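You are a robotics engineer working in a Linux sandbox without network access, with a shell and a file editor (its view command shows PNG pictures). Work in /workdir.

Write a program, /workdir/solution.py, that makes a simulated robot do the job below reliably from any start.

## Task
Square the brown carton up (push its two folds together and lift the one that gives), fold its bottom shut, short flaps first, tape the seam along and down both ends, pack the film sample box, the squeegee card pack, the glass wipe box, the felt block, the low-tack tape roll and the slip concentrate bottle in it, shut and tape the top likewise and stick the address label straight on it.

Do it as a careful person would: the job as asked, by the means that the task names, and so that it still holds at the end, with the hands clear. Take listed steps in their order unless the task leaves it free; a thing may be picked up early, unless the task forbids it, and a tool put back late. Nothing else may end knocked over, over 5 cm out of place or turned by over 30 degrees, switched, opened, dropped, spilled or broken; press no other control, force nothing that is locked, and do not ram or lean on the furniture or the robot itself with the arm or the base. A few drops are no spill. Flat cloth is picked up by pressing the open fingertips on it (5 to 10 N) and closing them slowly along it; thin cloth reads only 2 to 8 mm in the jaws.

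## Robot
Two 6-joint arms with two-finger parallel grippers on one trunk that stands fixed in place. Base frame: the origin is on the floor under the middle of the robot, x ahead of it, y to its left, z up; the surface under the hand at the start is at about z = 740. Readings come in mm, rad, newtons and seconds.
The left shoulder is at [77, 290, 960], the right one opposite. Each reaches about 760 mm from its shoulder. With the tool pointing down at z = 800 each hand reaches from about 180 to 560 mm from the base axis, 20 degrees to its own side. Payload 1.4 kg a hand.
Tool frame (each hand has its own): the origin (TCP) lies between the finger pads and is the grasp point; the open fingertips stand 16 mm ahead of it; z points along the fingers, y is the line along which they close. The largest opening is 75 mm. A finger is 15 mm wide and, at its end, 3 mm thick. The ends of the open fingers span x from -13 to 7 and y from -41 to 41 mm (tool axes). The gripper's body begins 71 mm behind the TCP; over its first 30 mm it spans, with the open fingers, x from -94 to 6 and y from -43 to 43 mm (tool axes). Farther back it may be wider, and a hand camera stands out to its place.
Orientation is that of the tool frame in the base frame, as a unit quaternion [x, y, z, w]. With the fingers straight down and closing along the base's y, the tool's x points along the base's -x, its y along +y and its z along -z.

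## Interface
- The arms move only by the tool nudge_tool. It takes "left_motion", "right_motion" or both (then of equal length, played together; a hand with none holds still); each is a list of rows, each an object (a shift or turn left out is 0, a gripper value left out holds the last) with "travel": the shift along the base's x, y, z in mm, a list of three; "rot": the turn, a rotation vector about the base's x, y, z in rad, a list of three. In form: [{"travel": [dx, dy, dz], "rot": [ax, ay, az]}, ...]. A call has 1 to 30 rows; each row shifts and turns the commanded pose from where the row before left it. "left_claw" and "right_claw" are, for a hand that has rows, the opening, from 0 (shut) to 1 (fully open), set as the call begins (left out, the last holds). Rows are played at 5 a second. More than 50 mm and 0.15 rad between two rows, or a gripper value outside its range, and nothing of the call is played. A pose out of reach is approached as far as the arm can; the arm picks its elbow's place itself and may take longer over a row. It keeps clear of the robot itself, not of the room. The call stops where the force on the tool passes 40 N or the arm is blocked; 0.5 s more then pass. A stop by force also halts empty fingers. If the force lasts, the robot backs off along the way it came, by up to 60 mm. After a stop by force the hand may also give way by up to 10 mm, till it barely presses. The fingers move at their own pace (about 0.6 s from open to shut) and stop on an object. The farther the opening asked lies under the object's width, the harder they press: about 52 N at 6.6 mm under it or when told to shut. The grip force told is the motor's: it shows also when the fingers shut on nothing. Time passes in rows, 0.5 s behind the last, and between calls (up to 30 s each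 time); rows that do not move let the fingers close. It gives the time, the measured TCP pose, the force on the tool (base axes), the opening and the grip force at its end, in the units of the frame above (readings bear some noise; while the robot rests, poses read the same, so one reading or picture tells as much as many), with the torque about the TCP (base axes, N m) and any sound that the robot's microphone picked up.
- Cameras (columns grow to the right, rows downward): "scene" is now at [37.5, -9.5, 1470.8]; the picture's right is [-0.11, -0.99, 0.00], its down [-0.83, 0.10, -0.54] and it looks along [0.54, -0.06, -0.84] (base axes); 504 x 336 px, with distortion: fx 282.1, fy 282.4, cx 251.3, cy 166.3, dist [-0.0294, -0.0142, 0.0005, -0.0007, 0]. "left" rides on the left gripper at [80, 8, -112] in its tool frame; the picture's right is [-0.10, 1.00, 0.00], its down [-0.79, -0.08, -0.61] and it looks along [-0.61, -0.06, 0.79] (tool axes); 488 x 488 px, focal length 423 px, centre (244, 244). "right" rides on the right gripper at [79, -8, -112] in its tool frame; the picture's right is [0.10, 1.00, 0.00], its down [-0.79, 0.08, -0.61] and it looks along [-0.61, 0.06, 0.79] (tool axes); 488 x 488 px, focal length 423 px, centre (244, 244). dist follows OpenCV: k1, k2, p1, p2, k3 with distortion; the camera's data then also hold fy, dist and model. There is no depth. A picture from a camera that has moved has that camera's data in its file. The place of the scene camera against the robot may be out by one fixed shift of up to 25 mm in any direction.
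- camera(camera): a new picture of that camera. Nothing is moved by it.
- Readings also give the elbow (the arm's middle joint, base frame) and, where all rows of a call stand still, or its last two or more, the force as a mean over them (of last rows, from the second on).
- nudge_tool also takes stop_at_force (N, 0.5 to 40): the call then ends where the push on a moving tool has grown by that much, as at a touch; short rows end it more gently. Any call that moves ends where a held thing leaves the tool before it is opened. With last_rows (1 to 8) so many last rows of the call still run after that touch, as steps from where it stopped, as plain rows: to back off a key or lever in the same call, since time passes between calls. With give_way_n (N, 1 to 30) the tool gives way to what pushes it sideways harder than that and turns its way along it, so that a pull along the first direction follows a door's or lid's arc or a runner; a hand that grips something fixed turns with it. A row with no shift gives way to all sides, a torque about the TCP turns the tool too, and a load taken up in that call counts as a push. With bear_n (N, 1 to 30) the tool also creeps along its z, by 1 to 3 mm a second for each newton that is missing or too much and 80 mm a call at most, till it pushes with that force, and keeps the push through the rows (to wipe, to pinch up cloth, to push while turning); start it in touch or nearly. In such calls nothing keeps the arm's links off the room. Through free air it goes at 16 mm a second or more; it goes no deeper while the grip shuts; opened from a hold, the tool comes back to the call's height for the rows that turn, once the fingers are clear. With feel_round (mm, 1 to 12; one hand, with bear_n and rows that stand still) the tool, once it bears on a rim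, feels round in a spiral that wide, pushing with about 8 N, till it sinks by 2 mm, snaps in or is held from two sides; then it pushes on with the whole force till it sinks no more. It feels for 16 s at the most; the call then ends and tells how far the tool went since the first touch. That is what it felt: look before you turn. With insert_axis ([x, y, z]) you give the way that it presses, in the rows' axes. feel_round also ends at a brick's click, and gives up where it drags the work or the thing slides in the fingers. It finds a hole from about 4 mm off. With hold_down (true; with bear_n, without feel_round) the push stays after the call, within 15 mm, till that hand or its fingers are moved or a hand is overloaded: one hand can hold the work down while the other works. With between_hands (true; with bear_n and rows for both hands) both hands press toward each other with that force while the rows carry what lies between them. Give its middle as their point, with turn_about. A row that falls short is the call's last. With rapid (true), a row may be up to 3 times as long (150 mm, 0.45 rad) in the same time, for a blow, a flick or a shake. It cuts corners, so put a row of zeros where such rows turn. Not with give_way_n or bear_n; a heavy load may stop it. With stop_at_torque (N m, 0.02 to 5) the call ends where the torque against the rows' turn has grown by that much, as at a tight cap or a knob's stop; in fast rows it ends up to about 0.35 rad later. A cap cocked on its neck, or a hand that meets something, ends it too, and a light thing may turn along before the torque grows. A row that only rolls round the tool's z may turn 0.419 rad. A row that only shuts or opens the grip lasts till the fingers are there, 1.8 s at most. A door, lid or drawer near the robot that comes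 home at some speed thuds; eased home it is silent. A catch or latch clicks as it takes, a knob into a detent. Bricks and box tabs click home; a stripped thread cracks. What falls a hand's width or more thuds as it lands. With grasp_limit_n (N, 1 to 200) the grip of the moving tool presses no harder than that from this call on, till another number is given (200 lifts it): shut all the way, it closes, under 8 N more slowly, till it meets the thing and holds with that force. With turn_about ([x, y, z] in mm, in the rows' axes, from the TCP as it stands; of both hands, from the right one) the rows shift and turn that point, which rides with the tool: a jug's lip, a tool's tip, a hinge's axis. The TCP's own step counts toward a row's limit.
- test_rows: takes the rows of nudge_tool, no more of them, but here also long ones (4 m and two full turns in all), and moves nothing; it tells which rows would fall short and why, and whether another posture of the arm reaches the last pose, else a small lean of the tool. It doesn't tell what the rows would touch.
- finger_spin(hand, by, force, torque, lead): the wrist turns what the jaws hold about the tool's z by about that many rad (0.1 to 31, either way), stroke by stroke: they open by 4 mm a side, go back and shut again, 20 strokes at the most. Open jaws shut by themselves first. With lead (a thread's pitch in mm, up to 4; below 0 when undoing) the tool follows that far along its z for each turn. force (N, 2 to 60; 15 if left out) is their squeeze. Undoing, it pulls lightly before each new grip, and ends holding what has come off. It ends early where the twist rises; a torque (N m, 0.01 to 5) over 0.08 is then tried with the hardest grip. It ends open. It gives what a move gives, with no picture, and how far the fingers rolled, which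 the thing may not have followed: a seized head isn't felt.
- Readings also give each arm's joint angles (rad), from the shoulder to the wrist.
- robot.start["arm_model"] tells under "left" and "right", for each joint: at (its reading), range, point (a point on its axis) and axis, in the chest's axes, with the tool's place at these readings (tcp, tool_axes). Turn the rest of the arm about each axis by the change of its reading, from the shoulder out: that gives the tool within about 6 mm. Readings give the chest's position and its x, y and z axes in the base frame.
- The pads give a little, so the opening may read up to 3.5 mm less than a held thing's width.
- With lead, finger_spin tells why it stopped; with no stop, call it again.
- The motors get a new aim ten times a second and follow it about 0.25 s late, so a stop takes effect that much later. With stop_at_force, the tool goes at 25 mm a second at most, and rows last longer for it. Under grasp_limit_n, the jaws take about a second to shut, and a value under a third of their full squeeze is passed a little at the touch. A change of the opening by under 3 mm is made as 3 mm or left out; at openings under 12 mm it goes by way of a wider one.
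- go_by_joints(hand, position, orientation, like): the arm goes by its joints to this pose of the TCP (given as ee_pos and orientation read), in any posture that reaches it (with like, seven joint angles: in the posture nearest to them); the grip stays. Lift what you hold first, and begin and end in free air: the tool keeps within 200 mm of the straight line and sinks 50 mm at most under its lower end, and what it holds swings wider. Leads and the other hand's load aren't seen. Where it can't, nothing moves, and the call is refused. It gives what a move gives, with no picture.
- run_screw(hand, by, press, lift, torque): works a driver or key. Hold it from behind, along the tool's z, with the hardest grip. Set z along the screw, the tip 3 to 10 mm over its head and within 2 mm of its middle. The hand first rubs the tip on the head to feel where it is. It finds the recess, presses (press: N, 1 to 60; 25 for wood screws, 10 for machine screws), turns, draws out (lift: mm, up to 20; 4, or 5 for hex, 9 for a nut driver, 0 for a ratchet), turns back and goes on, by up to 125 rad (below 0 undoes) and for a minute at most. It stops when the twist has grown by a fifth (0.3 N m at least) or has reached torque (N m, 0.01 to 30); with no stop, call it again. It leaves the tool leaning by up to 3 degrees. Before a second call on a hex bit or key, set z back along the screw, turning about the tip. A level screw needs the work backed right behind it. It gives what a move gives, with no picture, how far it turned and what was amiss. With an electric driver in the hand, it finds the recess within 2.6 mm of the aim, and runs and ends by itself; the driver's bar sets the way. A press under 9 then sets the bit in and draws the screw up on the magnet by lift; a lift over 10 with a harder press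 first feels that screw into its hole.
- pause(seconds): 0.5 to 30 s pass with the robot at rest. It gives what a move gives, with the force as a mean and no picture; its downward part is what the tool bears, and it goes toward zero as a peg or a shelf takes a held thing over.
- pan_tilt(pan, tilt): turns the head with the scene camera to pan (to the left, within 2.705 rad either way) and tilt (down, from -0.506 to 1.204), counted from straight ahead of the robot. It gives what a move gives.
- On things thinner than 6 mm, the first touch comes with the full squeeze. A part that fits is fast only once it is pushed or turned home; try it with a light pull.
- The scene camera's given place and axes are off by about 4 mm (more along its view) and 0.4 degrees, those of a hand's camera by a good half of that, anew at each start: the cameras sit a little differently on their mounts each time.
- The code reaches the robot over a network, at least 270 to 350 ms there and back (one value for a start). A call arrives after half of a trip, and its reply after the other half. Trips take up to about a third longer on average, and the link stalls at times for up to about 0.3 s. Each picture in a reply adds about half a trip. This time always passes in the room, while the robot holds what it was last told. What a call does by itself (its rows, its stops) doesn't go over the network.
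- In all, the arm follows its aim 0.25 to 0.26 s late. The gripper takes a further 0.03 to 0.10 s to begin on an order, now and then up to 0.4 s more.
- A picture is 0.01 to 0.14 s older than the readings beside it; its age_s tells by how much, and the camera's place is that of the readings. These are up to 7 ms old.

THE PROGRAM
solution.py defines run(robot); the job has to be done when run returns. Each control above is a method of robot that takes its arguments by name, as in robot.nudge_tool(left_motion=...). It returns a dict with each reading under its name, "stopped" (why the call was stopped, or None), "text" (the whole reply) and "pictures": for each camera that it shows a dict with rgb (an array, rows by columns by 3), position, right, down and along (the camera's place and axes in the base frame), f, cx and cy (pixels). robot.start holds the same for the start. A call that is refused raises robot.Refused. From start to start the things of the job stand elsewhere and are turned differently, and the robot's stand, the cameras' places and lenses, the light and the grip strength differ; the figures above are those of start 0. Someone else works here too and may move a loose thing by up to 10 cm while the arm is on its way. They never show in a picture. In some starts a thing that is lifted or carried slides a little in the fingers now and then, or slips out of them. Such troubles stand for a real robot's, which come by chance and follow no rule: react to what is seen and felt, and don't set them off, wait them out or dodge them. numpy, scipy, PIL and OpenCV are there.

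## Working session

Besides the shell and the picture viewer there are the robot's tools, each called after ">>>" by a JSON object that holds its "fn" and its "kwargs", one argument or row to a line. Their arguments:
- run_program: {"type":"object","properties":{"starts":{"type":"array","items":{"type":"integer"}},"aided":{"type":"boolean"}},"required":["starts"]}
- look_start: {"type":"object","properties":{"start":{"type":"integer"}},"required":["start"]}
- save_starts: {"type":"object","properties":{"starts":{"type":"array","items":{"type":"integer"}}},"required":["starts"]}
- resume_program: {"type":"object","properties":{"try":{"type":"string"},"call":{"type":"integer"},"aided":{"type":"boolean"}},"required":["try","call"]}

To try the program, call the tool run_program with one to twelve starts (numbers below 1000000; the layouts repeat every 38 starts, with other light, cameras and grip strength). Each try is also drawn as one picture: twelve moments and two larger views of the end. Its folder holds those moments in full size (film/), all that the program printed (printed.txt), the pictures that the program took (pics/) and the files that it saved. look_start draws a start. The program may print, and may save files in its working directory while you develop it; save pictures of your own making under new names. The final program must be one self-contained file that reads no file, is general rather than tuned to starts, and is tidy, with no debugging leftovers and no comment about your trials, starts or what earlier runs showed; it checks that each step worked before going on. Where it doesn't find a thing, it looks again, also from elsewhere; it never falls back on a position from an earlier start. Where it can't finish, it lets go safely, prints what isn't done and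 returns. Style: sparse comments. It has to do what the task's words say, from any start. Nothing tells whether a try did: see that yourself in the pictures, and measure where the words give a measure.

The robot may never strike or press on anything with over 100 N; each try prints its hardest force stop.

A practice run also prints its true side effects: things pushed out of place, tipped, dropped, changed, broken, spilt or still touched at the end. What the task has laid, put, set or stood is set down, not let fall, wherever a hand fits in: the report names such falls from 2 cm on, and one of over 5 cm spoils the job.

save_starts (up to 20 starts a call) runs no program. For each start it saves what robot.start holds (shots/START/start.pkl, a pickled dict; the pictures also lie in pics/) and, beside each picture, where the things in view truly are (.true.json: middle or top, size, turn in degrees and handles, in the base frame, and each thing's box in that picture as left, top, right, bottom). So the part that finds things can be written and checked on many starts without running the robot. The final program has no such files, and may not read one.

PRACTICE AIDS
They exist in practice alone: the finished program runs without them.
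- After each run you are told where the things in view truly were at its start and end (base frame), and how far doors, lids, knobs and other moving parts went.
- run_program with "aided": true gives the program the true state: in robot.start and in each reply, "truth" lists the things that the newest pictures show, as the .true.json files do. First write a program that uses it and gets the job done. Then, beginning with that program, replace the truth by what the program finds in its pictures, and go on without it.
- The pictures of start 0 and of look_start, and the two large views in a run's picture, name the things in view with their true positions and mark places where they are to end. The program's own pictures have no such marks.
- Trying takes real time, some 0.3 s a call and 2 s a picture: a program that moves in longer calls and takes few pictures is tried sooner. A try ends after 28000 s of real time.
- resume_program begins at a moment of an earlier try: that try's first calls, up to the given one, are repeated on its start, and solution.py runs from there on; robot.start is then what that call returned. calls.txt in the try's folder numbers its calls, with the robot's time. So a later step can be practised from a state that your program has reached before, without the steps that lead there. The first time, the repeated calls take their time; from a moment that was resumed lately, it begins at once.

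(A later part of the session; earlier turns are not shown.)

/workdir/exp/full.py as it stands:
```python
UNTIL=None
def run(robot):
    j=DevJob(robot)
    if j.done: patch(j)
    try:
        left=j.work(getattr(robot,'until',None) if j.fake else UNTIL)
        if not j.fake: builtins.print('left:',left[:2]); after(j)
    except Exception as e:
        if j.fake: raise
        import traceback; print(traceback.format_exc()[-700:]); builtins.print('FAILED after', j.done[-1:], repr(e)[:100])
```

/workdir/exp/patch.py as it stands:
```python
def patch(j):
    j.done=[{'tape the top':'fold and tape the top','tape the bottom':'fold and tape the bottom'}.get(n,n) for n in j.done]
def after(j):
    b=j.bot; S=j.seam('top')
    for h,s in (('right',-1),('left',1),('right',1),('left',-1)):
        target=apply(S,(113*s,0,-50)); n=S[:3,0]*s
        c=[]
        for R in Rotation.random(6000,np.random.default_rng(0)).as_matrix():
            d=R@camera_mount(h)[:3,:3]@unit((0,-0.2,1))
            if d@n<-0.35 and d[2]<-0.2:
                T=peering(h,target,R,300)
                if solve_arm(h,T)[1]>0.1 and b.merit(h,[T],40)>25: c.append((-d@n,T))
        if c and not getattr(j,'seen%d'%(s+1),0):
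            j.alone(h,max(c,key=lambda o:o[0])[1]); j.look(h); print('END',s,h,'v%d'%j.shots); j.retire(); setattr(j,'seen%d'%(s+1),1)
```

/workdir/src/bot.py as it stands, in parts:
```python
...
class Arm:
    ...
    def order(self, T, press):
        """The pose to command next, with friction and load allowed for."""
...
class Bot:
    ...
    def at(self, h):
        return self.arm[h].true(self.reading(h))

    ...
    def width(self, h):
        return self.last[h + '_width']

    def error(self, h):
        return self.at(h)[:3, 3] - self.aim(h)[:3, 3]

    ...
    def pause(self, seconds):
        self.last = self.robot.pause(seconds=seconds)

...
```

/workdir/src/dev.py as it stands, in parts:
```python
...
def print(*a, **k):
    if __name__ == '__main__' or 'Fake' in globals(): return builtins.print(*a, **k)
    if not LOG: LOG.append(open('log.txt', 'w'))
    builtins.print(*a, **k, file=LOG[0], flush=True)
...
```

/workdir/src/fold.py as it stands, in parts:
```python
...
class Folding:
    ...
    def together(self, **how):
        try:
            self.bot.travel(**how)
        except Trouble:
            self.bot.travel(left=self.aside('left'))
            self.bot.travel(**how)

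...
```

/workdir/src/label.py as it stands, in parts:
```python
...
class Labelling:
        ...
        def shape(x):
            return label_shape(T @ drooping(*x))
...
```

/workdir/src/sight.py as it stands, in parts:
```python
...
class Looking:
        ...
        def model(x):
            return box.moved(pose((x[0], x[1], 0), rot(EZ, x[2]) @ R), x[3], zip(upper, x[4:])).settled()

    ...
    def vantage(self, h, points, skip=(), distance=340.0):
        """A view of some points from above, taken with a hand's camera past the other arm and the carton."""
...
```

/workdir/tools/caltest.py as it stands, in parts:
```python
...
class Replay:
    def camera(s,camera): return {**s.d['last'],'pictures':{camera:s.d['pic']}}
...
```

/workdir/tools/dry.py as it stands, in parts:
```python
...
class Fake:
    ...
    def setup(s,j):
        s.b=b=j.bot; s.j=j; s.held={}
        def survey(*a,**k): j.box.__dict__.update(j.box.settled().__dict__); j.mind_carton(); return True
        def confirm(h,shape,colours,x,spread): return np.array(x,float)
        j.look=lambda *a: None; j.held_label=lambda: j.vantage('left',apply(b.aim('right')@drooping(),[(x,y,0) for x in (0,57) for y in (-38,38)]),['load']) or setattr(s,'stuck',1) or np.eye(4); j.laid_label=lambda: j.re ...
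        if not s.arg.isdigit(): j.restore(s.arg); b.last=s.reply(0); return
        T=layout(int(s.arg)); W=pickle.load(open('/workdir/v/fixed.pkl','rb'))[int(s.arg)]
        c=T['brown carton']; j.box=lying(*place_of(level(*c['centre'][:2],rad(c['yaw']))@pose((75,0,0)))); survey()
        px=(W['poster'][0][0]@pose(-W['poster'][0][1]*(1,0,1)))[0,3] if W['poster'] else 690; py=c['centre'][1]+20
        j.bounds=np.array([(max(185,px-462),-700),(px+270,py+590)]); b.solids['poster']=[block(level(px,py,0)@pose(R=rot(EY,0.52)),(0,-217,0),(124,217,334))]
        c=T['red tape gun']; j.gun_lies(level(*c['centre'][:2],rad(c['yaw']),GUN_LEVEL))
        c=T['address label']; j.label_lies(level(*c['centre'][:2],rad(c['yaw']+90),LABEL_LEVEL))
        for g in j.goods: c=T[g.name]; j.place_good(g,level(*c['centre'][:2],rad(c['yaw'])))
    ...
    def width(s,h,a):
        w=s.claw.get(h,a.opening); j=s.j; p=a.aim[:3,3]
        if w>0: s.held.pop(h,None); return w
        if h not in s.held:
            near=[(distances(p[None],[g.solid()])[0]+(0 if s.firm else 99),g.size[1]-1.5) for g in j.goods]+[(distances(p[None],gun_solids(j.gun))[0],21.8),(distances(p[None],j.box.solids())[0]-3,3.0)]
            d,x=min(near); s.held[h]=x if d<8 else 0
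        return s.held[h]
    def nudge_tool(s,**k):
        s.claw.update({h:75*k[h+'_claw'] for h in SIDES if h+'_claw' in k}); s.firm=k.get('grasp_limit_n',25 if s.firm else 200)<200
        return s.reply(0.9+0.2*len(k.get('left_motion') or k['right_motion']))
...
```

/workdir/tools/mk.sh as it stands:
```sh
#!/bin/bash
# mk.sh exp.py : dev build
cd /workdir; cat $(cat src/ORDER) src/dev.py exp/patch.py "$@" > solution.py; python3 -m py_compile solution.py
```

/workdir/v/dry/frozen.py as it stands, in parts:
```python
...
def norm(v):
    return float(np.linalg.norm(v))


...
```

>>> {"fn": "resume_program", "kwargs": {
  "try": "063_start15",
  "call": 614,
  "aided": true
}}

```text
start 15: the program ran to its end; ended at 1390 s after 53 calls; force stops 0; side effects: none; picture: runs/065_start15/film.png
truly, at the start (base frame, mm): brown carton middle [445.0, 35.0, 742.0], turned -90.0 degrees; film sample box middle [599.0, 401.0, 758.0], turned -113.0 degrees; brown carton inside top [400.0, 35.0, 818.0], turned -90.0 degrees; squeegee card pack middle [481.0, 327.0, 749.0], turned 11.0 degrees; glass wipe box middle [629.0, 127.0, 754.0], turned 49.0 degrees; felt block middle [365.0, 252.0, 752.0], turned 155.0 degrees; low-tack tape roll middle [314.0, 398.0, 749.0], turned 112.0 degrees; slip concentrate bottle middle [697.0, 279.0, 775.0], turned -142.0 degrees; brown carton left bottom flap middle [360.0, 70.0, 748.0], turned to 0.0 degrees (shut 90.0, open 0.0); brown carton back bottom flap middle [356.0, -115.0, 751.0], turned to 0.0 degrees (shut 90.0, open 0.0); brown carton front bottom flap middle [356.0, 35.0, 742.0], turned to 0.0 degrees (shut 90.0, open 0.0); brown carton left wall middle [445.0, 70.0, 748.0], turned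 to 2.0 degrees (shut 90.0, open 0.0); brown carton back wall middle [445.0, -115.0, 751.0], turned to 178.0 degrees (shut 90.0, open 0.0); brown carton left top flap middle [530.0, 70.0, 748.0], turned to 0.0 degrees (shut 90.0, open 0.0); brown carton front top flap middle [534.0, 35.0, 742.0], turned to 0.0 degrees (shut 90.0, open 0.0); brown carton back top flap middle [534.0, -115.0, 751.0], turned to 0.0 degrees (shut 90.0, open 0.0)
truly, at the end (base frame, mm): brown carton middle [462.0, 22.0, 792.0], turned -33.0 degrees; address label middle [406.0, -64.0, 845.0], turned -121.0 degrees; red tape gun middle [467.0, -398.0, 769.0], turned 0.0 degrees; brown carton back wall middle [378.0, -107.0, 792.0], turned to 90.3 degrees (shut 90.0, open 0.0)
truly, parts that move: brown carton left bottom flap turns from 90 (shut) to 0 (open) degrees: 0 at the start, 0 to 0 on the way, 0 at the end; brown carton back bottom flap turns from 90 (shut) to 0 (open) degrees: 0 at the start, 0 to 0 on the way, 0 at the end; brown carton front bottom flap turns from 90 (shut) to 0 (open) degrees: 0 at the start, 0 to 0 on the way, 0 at the end; brown carton left wall turns from 90 (shut) to 0 (open) degrees: 2 at the start, 2 to 89.7 on the way, 89.7 at the end; brown carton back wall turns from 90 (shut) to 0 (open) degrees: 178 at the start, 90.3 to 178 on the way, 90.3 at the end; brown carton left top flap turns from 90 (shut) to 0 (open) degrees: 0 at the start, 0 to 90 on the way, 89.9 at the end; brown carton front top flap turns from 90 (shut) to 0 (open) degrees: 0 at the start, 0 to 90.3 on the way, 90.2 at the end; brown carton back top flap turns from 90 (shut) to 0 (open) degrees: 0 at the start, 0 to 90.2 on the way, 90 at the end
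TROUBLE 1369s address label lost sight of the carton
TROUBLE 1369s address label the controller broke the call off; the robot may have moved
TROUBLE 1381s address label lost sight of the carton
TROUBLE 1381s address label the controller broke the call off; the robot may have moved
FAILED after ['put the tape gun back'] RuntimeError('too many')
```

```bash
cd /workdir; tools/lg 65 | cut -c1-200 | head -60;  python3 - <<'E'
import pickle,cv2,numpy as np,glob
ims=[]
for n in (6,7,8,9):
    d=pickle.load(open('/workdir/runs/065_start15/v%03d.pkl'%n,'rb')); im=d['rgb']
    print(n,d['truth'].get('address label'),d['w'])
    im=cv2.resize(im,(400,400)) if im.shape[0]>400 else cv2.resize(im[60:260,200:400],(400,400),interpolation=cv2.INTER_CUBIC)
    ims.append(im)
cv2.imwrite('v/a.png',np.vstack([np.hstack(ims[:2]),np.hstack(ims[2:])])[...,::-1])
E
tail -8 runs/065*/calls.txt
```

```text
resume /workdir/runs/063_start15/ck_1282.8_-0.806_396.3_put-the-tape-gun-back.pkl
survey v1 1286s 0.94 0.99 79 at 405,-85,794 y-36 sh90
 choose label the carton [16.5]
 choose move the carton [34.6]
survey v3 1295s 0.93 0.99 76 at 405,-85,794 y-36 sh90 | err [-1 -1 2] r[0 0 0] sh1
 clasped 1304s box 414,-85,792 yaw-36 sh90 Bt90 Ft90 Lt90 | l e1,-1,-1 F4,3,-1 r e2,0,2 F0,0,-3 
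 tips 1305s box 417,-66,792 yaw-37 sh90 Bt90 Ft90 Lt90 | l e-4,-2,-5 F3,3,-1 r e0,-1,2 F0,-3,-2 
 tips 1307s box 420,-42,792 yaw-33 sh90 Bt90 Ft90 Lt90 | l e-3,-2,-5 F4,3,-1 
survey v4 1311s 0.94 0.99 77 at 411,-43,794 y-33 sh90 | err [-1 -1 2] r[0 0 0] sh1
survey v4 1311s 0.94 0.99 77 at 411,-43,794 y-33 sh90 | err [-1 -1 2] r[0 0 0] sh1
survey v4 1311s 0.94 0.99 77 at 411,-43,794 y-33 sh90 | err [-1 -1 2] r[0 0 0] sh1
 choose take the label [23.8, 30]
 confirm v5 0.92 0.98 [ 620. -286. 816.]
 choose lay the label [19.3]
 choose look from close by [22.5, 2246]
 held label v6 [ 0.6 -2.5 -2.3 9.4] 0.8005074039521809 (5111.07666015625, 0.9757804870605469)
survey v6 1343s 0.66 0.94 19 at 413,-42,794 y-32 sh90 | err [0 0 2] r[0 0 1] sh1
survey v7 1348s 0.83 0.98 26 at 413,-40,794 y-30 sh90 | err [0 2 2] r[0 0 3] sh1
survey v8 1369s 0.94 0.78 79 at 411,-43,794 y-32 sh90
survey v9 1369s 0.94 0.78 80 at 411,-43,794 y-33 sh90
survey v11 1369s 0.94 0.78 80 at 411,-43,794 y-33 sh90
survey v11 1369s 0.94 0.78 80 at 411,-43,794 y-32 sh90
survey v11 1369s 0.19 0.76 -18 at 285,-1,818 y19 sh90
survey v11 1369s 0.24 0.72 -19 at 287,-3,794 y1 sh90
survey v11 1369s 0.21 0.75 -15 at 281,-10,818 y23 sh90
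survey v11 1369s 0.18 0.64 -22 at 275,-10,794 y-108 sh90
survey v11 1369s 0.15 0.49 -16 at 408,2,818 y-122 sh90
survey v11 1369s 0.94 0.78 80 at 411,-43,794 y-33 sh90
survey v11 1369s 0.42 0.70 10 at 383,-36,818 y-45 sh90
survey v11 1369s 0.94 0.78 80 at 411,-43,794 y-33 sh90
survey v11 1369s 0.41 0.70 9 at 382,-36,818 y-45 sh90
address label: lost sight of the carton
CK trouble 1369s call +43
address label: the controller broke the call off; the robot may have moved
CK trouble 1369s call +44
survey v13 1381s 0.94 0.78 79 at 411,-43,794 y-33 sh90
survey v14 1381s 0.94 0.78 80 at 411,-43,794 y-33 sh90
survey v16 1381s 0.94 0.78 79 at 411,-43,794 y-33 sh90
survey v16 1381s 0.94 0.78 80 at 411,-43,794 y-32 sh90
survey v16 1381s 0.20 0.76 -19 at 283,-1,818 y18 sh90
survey v16 1381s 0.24 0.72 -19 at 287,-3,794 y1 sh90
survey v16 1381s 0.21 0.75 -17 at 282,-9,818 y22 sh90
survey v16 1381s 0.18 0.64 -21 at 274,-11,794 y-107 sh90
survey v16 1381s 0.15 0.48 -16 at 408,2,818 y-122 sh90
survey v16 1381s 0.94 0.78 79 at 411,-43,794 y-33 sh90
survey v16 1381s 0.42 0.70 10 at 383,-36,818 y-45 sh90
survey v16 1381s 0.94 0.78 79 at 411,-43,794 y-33 sh90
survey v16 1381s 0.41 0.70 8 at 382,-36,818 y-45 sh90
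address label: lost sight of the carton
CK trouble 1381s call +52
address label: the controller broke the call off; the robot may have moved
CK trouble 1381s call +53
 ~~~~~~~~~~~~^^
Refused: the controller broke the call off; the robot may have moved

During handling of the above exception, another exception occurred:

Traceback (most recent call last):
6 {'name': 'address label', 'centre': [427.0, -89.0, 900.0], 'size': [76.0, 114.0, 0.0], 'yaw': -124.0, 'tilt': 45, 'foot_top_z': [862.0, 938.0]} {'left': 0.0, 'right': 0.4}
7 {'name': 'address label', 'centre': [435.0, -83.0, 905.0], 'size': [76.0, 114.0, 0.0], 'yaw': -121.0, 'tilt': 44, 'foot_top_z': [868.0, 943.0]} {'left': 0.0, 'right': 0.4}
8 {'name': 'address label', 'centre': [406.0, -64.0, 845.0], 'size': [76.0, 114.0, 0.0], 'yaw': -121.0, 'tilt': 0, 'foot_top_z': [845.0, 846.0]} {'left': 0.0, 'right': 12.1}
9 {'name': 'address label', 'centre': [406.0, -64.0, 845.0], 'size': [76.0, 114.0, 0.0], 'yaw': -121.0, 'tilt': 0, 'foot_top_z': [845.0, 846.0]} {'left': 0.0, 'right': 12.1}
658 1378.5 s nudge_tool
659 1379.5 s nudge_tool
660 1380.6 s nudge_tool
661 1381.0 s camera
662 1381.4 s camera
663 1382.3 s camera
664 1383.2 s camera
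665 1383.7 s camera
```

View /workdir/v/a.png

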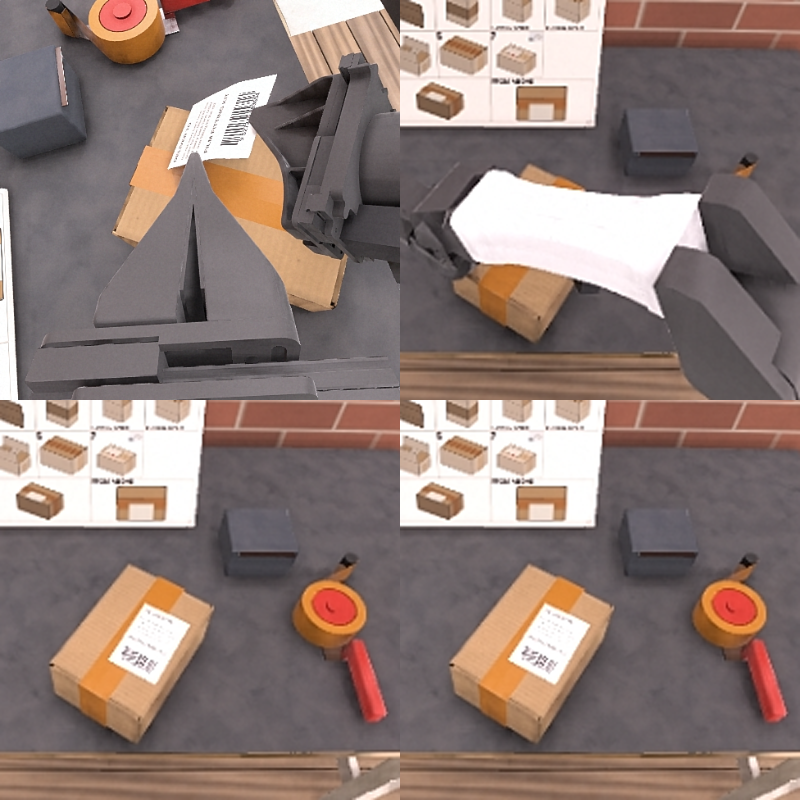

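```bash
cd /workdir; sed -n 648,668p runs/065*/calls.txt | tr '\n' ';'; grep CK runs/065*/log.txt; cat runs/065*/printed.txt | tail -12 | cut -c1-200; ls runs/065*/ | tr '\n' ' ' | cut -c1-600
```

```text
648 1352.5 s nudge_tool;649 1358.3 s nudge_tool;650 1360.1 s nudge_tool;651 1362.5 s nudge_tool;652 1364.0 s nudge_tool;653 1368.7 s nudge_tool;654 1369.0 s camera;655 1369.9 s camera;656 1370.8 s camera;657 1371.3 s camera;658 1378.5 s nudge_tool;659 1379.5 s nudge_tool;660 1380.6 s nudge_tool;661 1381.0 s camera;662 1381.4 s camera;663 1382.3 s camera;664 1383.2 s camera;665 1383.7 s camera;CK trouble 1369s call +43 cpu 14
CK trouble 1369s call +44 cpu 14
CK trouble 1381s call +52 cpu 20
CK trouble 1381s call +53 cpu 20
TROUBLE 1369s address label lost sight of the carton
TROUBLE 1369s address label the controller broke the call off; the robot may have moved
TROUBLE 1381s address label lost sight of the carton
TROUBLE 1381s address label the controller broke the call off; the robot may have moved
FAILED after ['put the tape gun back'] RuntimeError('too many')
calls.txt ck_1368.7_-0.819_210.7_trouble.pkl ck_1380.6_-0.817_210.6_trouble.pkl film film.png log.txt pics printed.txt solution.py v001.pkl v002.pkl v003.pkl v004.pkl v005.pkl v006.pkl v007.pkl v008.pkl v009.pkl v010.pkl v011.pkl v012.pkl v013.pkl v014.pkl v015.pkl v016.pkl 
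```

```bash
cd /workdir; cat > exp/t1.py <<'E'
def run(robot):
    def go(tag,wait,**k):
        t=time.process_time()
        while time.process_time()-t<wait: pass
        try: r=robot.nudge_tool(**k); builtins.print(tag,wait,'ok',r['time_s'])
        except robot.Refused as e: builtins.print(tag,wait,'REFUSED',str(e)[:60])
    Z=[{'travel':[0,0,0],'rot':[0,0,0]}]*3; M=[{'travel':[0,0,1],'rot':[0,0,0]}]*3
    for w in (0,3,7):
        go('zero both',w,left_motion=Z,right_motion=Z)
        robot.camera(camera='scene'); go('cam zero both',w,left_motion=Z,right_motion=Z)
        robot.camera(camera='scene'); go('cam move',w,left_motion=M)
E
tools/mk.sh exp/t1.py
```

```text
(no output)
```

>>> {"fn": "resume_program", "kwargs": {
  "try": "065_start15",
  "call": 654,
  "aided": true
}}

```text
start 15: the simulator could not run this start; take another
```

```bash
cd /workdir; free -m; df -h /workdir | tail -1; ls runs | tail -3; du -sh runs; cat runs/066*/printed.txt 2>/dev/null | tail -5 | cut -c1-200
```

```text
               total        used        free      shared  buff/cache   available
Mem:            3984         319        3729          13         119        3665
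Swap:              0           0           0
/dev/vda        252G  2.7G   79G   4% /
064_start15
065_start15
066_start15
1.2G	runs
cam zero both 0 ok 1372.5
cam move 0 ok 1374.3
zero both 3 ok 1378.8
cam zero both 3 ok 1383.6
cam move 3 ok 1388.4
```

```bash
cd /workdir; cat runs/066*/printed.txt | head -3; sed -i 's/for w in (0,3,7):/for w in (7,14):/' exp/t1.py; tools/mk.sh exp/t1.py
```

```text
zero both 0 ok 1370.6
cam zero both 0 ok 1372.5
cam move 0 ok 1374.3
```

>>> {"fn": "resume_program", "kwargs": {
  "try": "065_start15",
  "call": 614,
  "aided": true
}}

```text
start 15: the program ran to its end; ended at 1357 s after 10 calls; force stops 0; side effects: none; picture: runs/067_start15/film.png
truly, at the start (base frame, mm): brown carton middle [445.0, 35.0, 742.0], turned -90.0 degrees; film sample box middle [599.0, 401.0, 758.0], turned -113.0 degrees; brown carton inside top [400.0, 35.0, 818.0], turned -90.0 degrees; squeegee card pack middle [481.0, 327.0, 749.0], turned 11.0 degrees; glass wipe box middle [629.0, 127.0, 754.0], turned 49.0 degrees; felt block middle [365.0, 252.0, 752.0], turned 155.0 degrees; low-tack tape roll middle [314.0, 398.0, 749.0], turned 112.0 degrees; slip concentrate bottle middle [697.0, 279.0, 775.0], turned -142.0 degrees; brown carton left bottom flap middle [360.0, 70.0, 748.0], turned to 0.0 degrees (shut 90.0, open 0.0); brown carton back bottom flap middle [356.0, -115.0, 751.0], turned to 0.0 degrees (shut 90.0, open 0.0); brown carton front bottom flap middle [356.0, 35.0, 742.0], turned to 0.0 degrees (shut 90.0, open 0.0); brown carton left wall middle [445.0, 70.0, 748.0], turned to 2.0 degrees (shut 90.0, open 0.0); brown carton back wall middle [445.0, -115.0, 751.0], turned to 178.0 degrees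 (shut 90.0, open 0.0); brown carton left top flap middle [530.0, 70.0, 748.0], turned to 0.0 degrees (shut 90.0, open 0.0); brown carton front top flap middle [534.0, 35.0, 742.0], turned to 0.0 degrees (shut 90.0, open 0.0); brown carton back top flap middle [534.0, -115.0, 751.0], turned to 0.0 degrees (shut 90.0, open 0.0)
truly, at the end (base frame, mm): address label middle [630.0, -285.0, 815.0], turned -90.0 degrees; red tape gun middle [467.0, -398.0, 769.0], turned 0.0 degrees; brown carton back wall middle [369.0, -147.0, 792.0], turned to 90.3 degrees (shut 90.0, open 0.0); label feeder middle [656.0, -285.0, 777.0], turned -90.0 degrees; brown carton back top flap middle [391.0, -116.0, 843.0], turned to 90.2 degrees (shut 90.0, open 0.0); brown carton front top flap middle [437.0, -54.0, 843.0], turned to 90.3 degrees (shut 90.0, open 0.0); brown carton left top flap middle [355.0, -41.0, 839.0], turned to 90.0 degrees (shut 90.0, open 0.0); brown carton left wall middle [324.0, -19.0, 792.0], turned to 89.7 degrees (shut 90.0, open 0.0)
truly, parts that move: brown carton left bottom flap turns from 90 (shut) to 0 (open) degrees: 0 at the start, 0 to 0 on the way, 0 at the end; brown carton back bottom flap turns from 90 (shut) to 0 (open) degrees: 0 at the start, 0 to 0 on the way, 0 at the end; brown carton front bottom flap turns from 90 (shut) to 0 (open) degrees: 0 at the start, 0 to 0 on the way, 0 at the end; brown carton left wall turns from 90 (shut) to 0 (open) degrees: 2 at the start, 2 to 89.7 on the way, 89.7 at the end; brown carton back wall turns from 90 (shut) to 0 (open) degrees: 178 at the start, 90.3 to 178 on the way, 90.3 at the end; brown carton left top flap turns from 90 (shut) to 0 (open) degrees: 0 at the start, 0 to 90 on the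 way, 90 at the end; brown carton front top flap turns from 90 (shut) to 0 (open) degrees: 0 at the start, 0 to 90.3 on the way, 90.3 at the end; brown carton back top flap turns from 90 (shut) to 0 (open) degrees: 0 at the start, 0 to 90.2 on the way, 90.2 at the end
zero both 7 ok 1291.7
cam zero both 7 ok 1300.8
cam move 7 ok 1309.6
zero both 14 ok 1325.0
cam zero both 14 ok 1341.0
cam move 14 ok 1356.9
```

```bash
cd /workdir; tools/e <<'E'
sub('sight','''share > 0.55 and covered > 0.8, model(x)''','''share > 0.55 and covered > (0.65 if 'top' in self.taped else 0.8), model(x)''')
sub('bot','''            self.last = self.robot.nudge_tool(**call, **options)
''','''            try:
                self.last = self.robot.nudge_tool(**call, **options)
            except self.robot.Refused as why:
                self.pause(0.5)
                self.last = {**self.last, 'stopped': 'refused: %s' % why}
''')
sub('bot','''    def settle(self, *hands, within=1.5, tries=3):''','''    def rebase(self, h):
        """In free air: if the hand is not where it was sent, take its orders to have been those that led to where it is."""
        arm = self.arm[h]
        if norm(self.error(h)) > 6:
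            print('   rebase', h, self.error(h)) #DEV
            arm.aim, arm.trim = self.at(h), np.zeros(6)
            arm.order(arm.aim, np.zeros(3))

    def settle(self, *hands, within=1.5, tries=3):''')
sub('job','''            self.together(**away)
''','''            self.together(**away)
            for h in away:
                b.rebase(h)
''')
E
```

```text
(no output)
```

>>> {"fn": "resume_program", "kwargs": {
  "try": "065_start15",
  "call": 614,
  "aided": true
}}

```text
start 15: the program ran to its end; ended at 1453 s after 90 calls; force stops 0; side effects: none; picture: runs/068_start15/film.png
truly, at the start (base frame, mm): brown carton middle [445.0, 35.0, 742.0], turned -90.0 degrees; film sample box middle [599.0, 401.0, 758.0], turned -113.0 degrees; brown carton inside top [400.0, 35.0, 818.0], turned -90.0 degrees; squeegee card pack middle [481.0, 327.0, 749.0], turned 11.0 degrees; glass wipe box middle [629.0, 127.0, 754.0], turned 49.0 degrees; felt block middle [365.0, 252.0, 752.0], turned 155.0 degrees; low-tack tape roll middle [314.0, 398.0, 749.0], turned 112.0 degrees; slip concentrate bottle middle [697.0, 279.0, 775.0], turned -142.0 degrees; brown carton left bottom flap middle [360.0, 70.0, 748.0], turned to 0.0 degrees (shut 90.0, open 0.0); brown carton back bottom flap middle [356.0, -115.0, 751.0], turned to 0.0 degrees (shut 90.0, open 0.0); brown carton front bottom flap middle [356.0, 35.0, 742.0], turned to 0.0 degrees (shut 90.0, open 0.0); brown carton left wall middle [445.0, 70.0, 748.0], turned to 2.0 degrees (shut 90.0, open 0.0); brown carton back wall middle [445.0, -115.0, 751.0], turned to 178.0 degrees (shut 90.0, open 0.0); brown carton left top flap middle [530.0, 70.0, 748.0], turned to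 0.0 degrees (shut 90.0, open 0.0); brown carton front top flap middle [534.0, 35.0, 742.0], turned to 0.0 degrees (shut 90.0, open 0.0); brown carton back top flap middle [534.0, -115.0, 751.0], turned to 0.0 degrees (shut 90.0, open 0.0)
truly, at the end (base frame, mm): brown carton middle [461.0, 24.0, 792.0], turned -30.0 degrees; address label middle [409.0, -66.0, 845.0], turned -119.0 degrees; red tape gun middle [467.0, -398.0, 769.0], turned 0.0 degrees; brown carton back wall middle [383.0, -109.0, 792.0], turned to 90.3 degrees (shut 90.0, open 0.0)
truly, parts that move: brown carton left bottom flap turns from 90 (shut) to 0 (open) degrees: 0 at the start, 0 to 0 on the way, 0 at the end; brown carton back bottom flap turns from 90 (shut) to 0 (open) degrees: 0 at the start, 0 to 90 on the way, 90 at the end; brown carton front bottom flap turns from 90 (shut) to 0 (open) degrees: 0 at the start, 0 to 90 on the way, 90 at the end; brown carton left wall turns from 90 (shut) to 0 (open) degrees: 2 at the start, 2 to 89.7 on the way, 89.7 at the end; brown carton back wall turns from 90 (shut) to 0 (open) degrees: 178 at the start, 90.3 to 178 on the way, 90.3 at the end; brown carton left top flap turns from 90 (shut) to 0 (open) degrees: 0 at the start, 0 to 90 on the way, 89.9 at the end; brown carton front top flap turns from 90 (shut) to 0 (open) degrees: 0 at the start, 0 to 90.3 on the way, 90.2 at the end; brown carton back top flap turns from 90 (shut) to 0 (open) degrees: 0 at the start, 0 to 90.2 on the way, 90.1 at the end
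left: []
```

```bash
cd /workdir; tools/lg 68 | cut -c1-200 | tail -14;  cat > tools/pics.py <<'E'
"""pics.py RUN n n .. : saved views side by side -> v/a.png (scene views cropped)"""
import pickle,cv2,numpy as np,glob,sys
a=[x for x in sys.argv[2:] if x[0]!='-']; S=400 if len(a)>2 else 480; ims=[]
R=sorted(glob.glob('/workdir/runs/%s*'%(sys.argv[1].zfill(3))))[0]
for n in a:
    d=pickle.load(open(R+'/v%03d.pkl'%int(n),'rb')); im=d['rgb']
    im=cv2.resize(im,(S,S),interpolation=cv2.INTER_AREA) if im.shape[0]>400 else cv2.resize(im[0:336,84:420] if '-w' in sys.argv else im[50:270,160:380],(S,S),interpolation=cv2.INTER_CUBIC)
    ims.append(cv2.putText(im.copy(),n,(4,18),0,0.6,(255,255,0),2))
k=3 if len(ims)>4 or len(ims)==3 else 2
ims+=[ims[0]*0]*(-len(ims)%k)
cv2.imwrite('/workdir/v/a.png',np.vstack([np.hstack(ims[i:i+k]) for i in range(0,len(ims),k)])[...,::-1])
E
python3 tools/pics.py 68 $(grep END runs/068*/log.txt | sed 's/.*v//')
```

```text
 confirm v7 0.91 0.98 [ 620. -286. 816.]
 choose lay the label [19.3]
 choose look from close by [27.8, 2246]
 held label v8 [ 2.4 -0.6 -2.5 9.4] 0.7897535445693495 (5400.419921875, 0.9744477868080139)
survey v8 1368s 0.66 0.94 17 at 416,-42,794 y-31 sh90 | err [2 1 2] r[ 0 0 -1] sh1
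survey v9 1373s 0.84 0.98 26 at 413,-42,794 y-30 sh90 | err [-2 1 2] r[0 0 1] sh1
survey v10 1392s 0.94 0.78 76 at 412,-43,794 y-30 sh90
 choose press the label on [24.0, 'right', 0, 10]
survey v12 1398s 0.95 0.81 62 at 412,-43,794 y-30 sh90 | err [-1 0 2] r[0 0 0] sh1
 label at [-0.6 27. 0. ] 1.6404172936650994
CK address label 1432s call +83
CK clear the hands 1436s call +84
END -1 right v13
END 1 left v14
```

View /workdir/v/a.png

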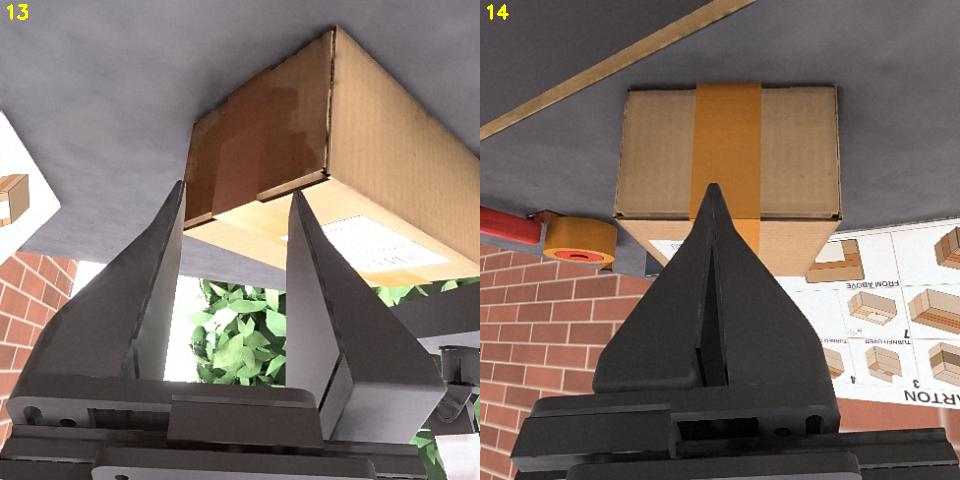

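```bash
cd /workdir
cat > exp/patch.py <<'E'
def patch(j): pass
def after(j): pass
E
tools/mk.sh exp/full.py; cat tools/dryall.sh; for i in $(seq 0 37); do [ -f v/dry/$i.txt ] && echo -n "$i: $(grep -c clearing v/dry/$i.txt) $(tail -1 v/dry/$i.txt | cut -c1-44) | "; done; echo; for i in 5 6 7 16 17; do echo "== $i"; grep -v "^CK\|choose fold\|choose set" v/dry/$i.txt | cut -c1-130 | head -14; done
```

```text
#!/bin/bash
# dryall.sh layouts... : dry runs from a frozen copy, two at a time, into v/dry/N.txt
mkdir -p /workdir/v/dry; cp /workdir/solution.py /workdir/v/dry/frozen.py
export OMP_NUM_THREADS=1 OPENBLAS_NUM_THREADS=1 SOL=/workdir/v/dry/frozen.py
printf '%s\n' "$@" | xargs -P ${P:-2} -I{} sh -c 'python3 /workdir/tools/dry.py {} > /workdir/v/dry/{}.txt 2>&1'
0: 5 dry: 422 calls, 978 s sim, 44.9 s cpu | 1: 4 dry: 383 calls, 908 s sim, 53.0 s cpu | 2: 4 dry: 413 calls, 965 s sim, 51.3 s cpu | 3: 2 dry: 406 calls, 949 s sim, 49.9 s cpu | 4: 3 dry: 420 calls, 986 s sim, 49.3 s cpu | 5: 7 dry: 161 calls, 390 s sim, 27.8 s cpu | 6: 8 dry: 222 calls, 540 s sim, 32.7 s cpu | 7: 9 dry: 214 calls, 512 s sim, 38.0 s cpu | 8: 3 dry: 412 calls, 971 s sim, 47.2 s cpu | 9: 2 dry: 416 calls, 966 s sim, 51.8 s cpu | 10: 2 dry: 403 calls, 949 s sim, 45.7 s cpu | 11: 3 dry: 405 calls, 957 s sim, 44.0 s cpu | 12: 2 dry: 402 calls, 949 s sim, 46.5 s cpu | 13: 4 dry: 416 calls, 974 s sim, 58.8 s cpu | 14: 3 dry: 366 calls, 883 s sim, 55.8 s cpu | 16: 22 dry: 201 calls, 479 s sim, 42.1 s cpu | 17: 2 dry: 174 calls, 427 s sim, 35.9 s cpu | 18: 3 dry: 415 calls, 965 s sim, 50.4 s cpu | 19: 0 AttributeError: 'DevJob' object has no attri | 20: 0 AttributeError: 'DevJob' object has no attri | 21: 0 AttributeError: 'DevJob' object has no attri | 22: 0 AttributeError: 'DevJob' object has no attri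 | 23: 0 AttributeError: 'DevJob' object has no attri | 24: 0 AttributeError: 'DevJob' object has no attri | 25: 0 AttributeError: 'DevJob' object has no attri | 26: 0 AttributeError: 'DevJob' object has no attri | 27: 0 AttributeError: 'DevJob' object has no attri | 28: 0 AttributeError: 'DevJob' object has no attri | 29: 0 AttributeError: 'DevJob' object has no attri | 30: 0 AttributeError: 'DevJob' object has no attri | 31: 0 AttributeError: 'DevJob' object has no attri | 32: 0 AttributeError: 'DevJob' object has no attri | 33: 0 AttributeError: 'DevJob' object has no attri | 34: 0 AttributeError: 'DevJob' object has no attri | 35: 0 AttributeError: 'DevJob' object has no attri | 36: 0 AttributeError: 'DevJob' object has no attri | 37: 0 AttributeError: 'DevJob' object has no attri | 
== 5
== 5
   choose tape the carton here [16.3]
   choose pack the carton here [24.7]
   flat spot 25.0 [ 345.  -140.    -1.6] [ 345.  -140.    -1.6]
   spots [ 345. -140.  -90.] [420. -90. 138.] [385.4  45.7 142. ]
   clearing low-tack tape roll [409.  97.]
   choose put the low-tack tape roll down [25.0]
   clearing glass wipe box [242. 185.]
   choose reach the glass wipe box [4.5, 'right']
   clearing failed: no free way for the left and right arm
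   clearing glass wipe box [242. 185.]
   choose reach the glass wipe box [4.5, 'right']
   clearing failed: no free way for the left and right arm
   clearing glass wipe box [242. 185.]
== 6
/workdir/v/dry/frozen.py:28: RuntimeWarning: invalid value encountered in divide
  return np.asarray(v, float) / norm(v)
== 6
   choose tape the carton here [17.1]
   choose pack the carton here [24.7]
   flat spot 17.86446837171146 [356.6 -94.9  -1.9] [370.  -90.   -1.7]
   spots [ 370.  -90. -100.] [440. -90. 138.] [385.4  45.7 142. ]
   clearing squeegee card pack [454. 217.]
   choose put the squeegee card pack down [23.5]
   clearing glass wipe box [263. 162.]
   choose put the glass wipe box down [16.1]
   clearing felt block [235. 289.]
   clearing failed: found no way to reach the felt block
   clearing felt block [235. 289.]
== 7
== 7
   choose tape the carton here [17.1]
   choose pack the carton here [24.7]
   flat spot 25.0 [ 345.  -190.    -1.6] [ 345.  -190.    -1.6]
   spots [ 345. -190.  -90.] [440. -90. 138.] [385.4  45.7 142. ]
   clearing slip concentrate bottle [252. 143.]
   choose put the slip concentrate bottle down [25.0]
   clearing squeegee card pack [472. 118.]
   choose put the squeegee card pack down [25.0]
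   clearing film sample box [547. -60.]
   choose reach the film sample box [11.7, 'left']
   clearing film sample box [466.2  98.6]
   clearing failed: found no way to put the film sample box down (-5)
   clearing film sample box [466.2  98.6]
== 16
== 16
   choose tape the carton here [15.0]
   choose pack the carton here [19.3]
   flat spot 17.353677928232514 [ 485.7 -197.1   -1.4] [ 470.  -170.    -1.6]
   spots [ 470. -170.  -90.] [480. -70. 138.] [448.1 158.7 160. ]
   clearing squeegee card pack [642. 306.]
   choose put the squeegee card pack down [25.0]
   clearing low-tack tape roll [456. 207.]
   choose put the low-tack tape roll down [3.7]
   clearing glass wipe box [584. 156.]
   clearing failed: found no way to put the glass wipe box down (-0)
   clearing slip concentrate bottle [510.  68.]
   choose put the slip concentrate bottle down [1.5]
   clearing felt block [614.  62.]
== 17
== 17
   choose tape the carton here [17.1]
   choose pack the carton here [22.9]
   flat spot 10.967820273965767 [510.1  58.5  -1.2] [470.   30.   -1.2]
   spots [470.  30. -70.] [440. -90. 138.] [410.2  81.1 148. ]
   clearing low-tack tape roll [530. 313.]
   choose put the low-tack tape roll down [25.0]
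   clearing film sample box [692. 448.]
   choose reach the film sample box [25.5, 'left']
   flat spot 10.967820273965767 [510.1  58.5  -1.2] [470.   30.   -1.2]
   choose slide the carton [14.0]
   flat spot 18.6 [470.   30.   -1.2] [470.   30.   -1.2]
   choose stand the carton up [15.9, 'left', 25, 30, -40]
   choose turn the tape gun [17.8, 45, -50, -60]
```

```bash
cd /workdir; (P=1 nohup tools/dryall.sh $(seq 19 37) 1 14 5 6 7 16 17 >/dev/null 2>&1 &) ; sleep 75; tail -3 v/dry/19.txt
```

```text
stand it bottom up: the flap is not in the fingers
TROUBLE the flap is not in the fingers after ['square the carton up']
dry: 55 calls, 120 s sim, 10.6 s cpu
```

```bash
cd /workdir; pkill -f dry.py; pkill xargs; grep -h -B1 "pinched" runs/0[3-5]*/printed.txt runs/0[3-5]*/log.txt 2>/dev/null | grep -o " w[0-9.]*$" | sort | uniq -c
sed -i 's/(distances(p\[None\],j.box.solids())\[0\]-3,3.0)/(distances(p[None],j.box.solids())[0]-(22 if s.was.get(h)==60 else 3),3.0)/; s/        if w>0: s.held.pop(h,None); return w/        if w>0: s.held.pop(h,None); s.was[h]=round(w); return w/; s/s.held={}$/s.held={}; s.was={}/' tools/dry.py; U='stand it bottom up' python3 tools/dry.py 19 | tail -3
```

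```text
   choose stand the carton up [12.0, 'left', 25, 30, -40]
CK stand it bottom up 129s cpu 12
dry: 57 calls, 129 s sim, 11.1 s cpu
```

```bash
cd /workdir; tools/e <<'E'
sub('fold','0.8 < b.width(h) < 7','0.5 < b.width(h) < 8')
E
(P=1 nohup tools/dryall.sh $(seq 19 37) 1 14 5 6 7 16 17 >/dev/null 2>&1 &)
```

```text
(no output)
```

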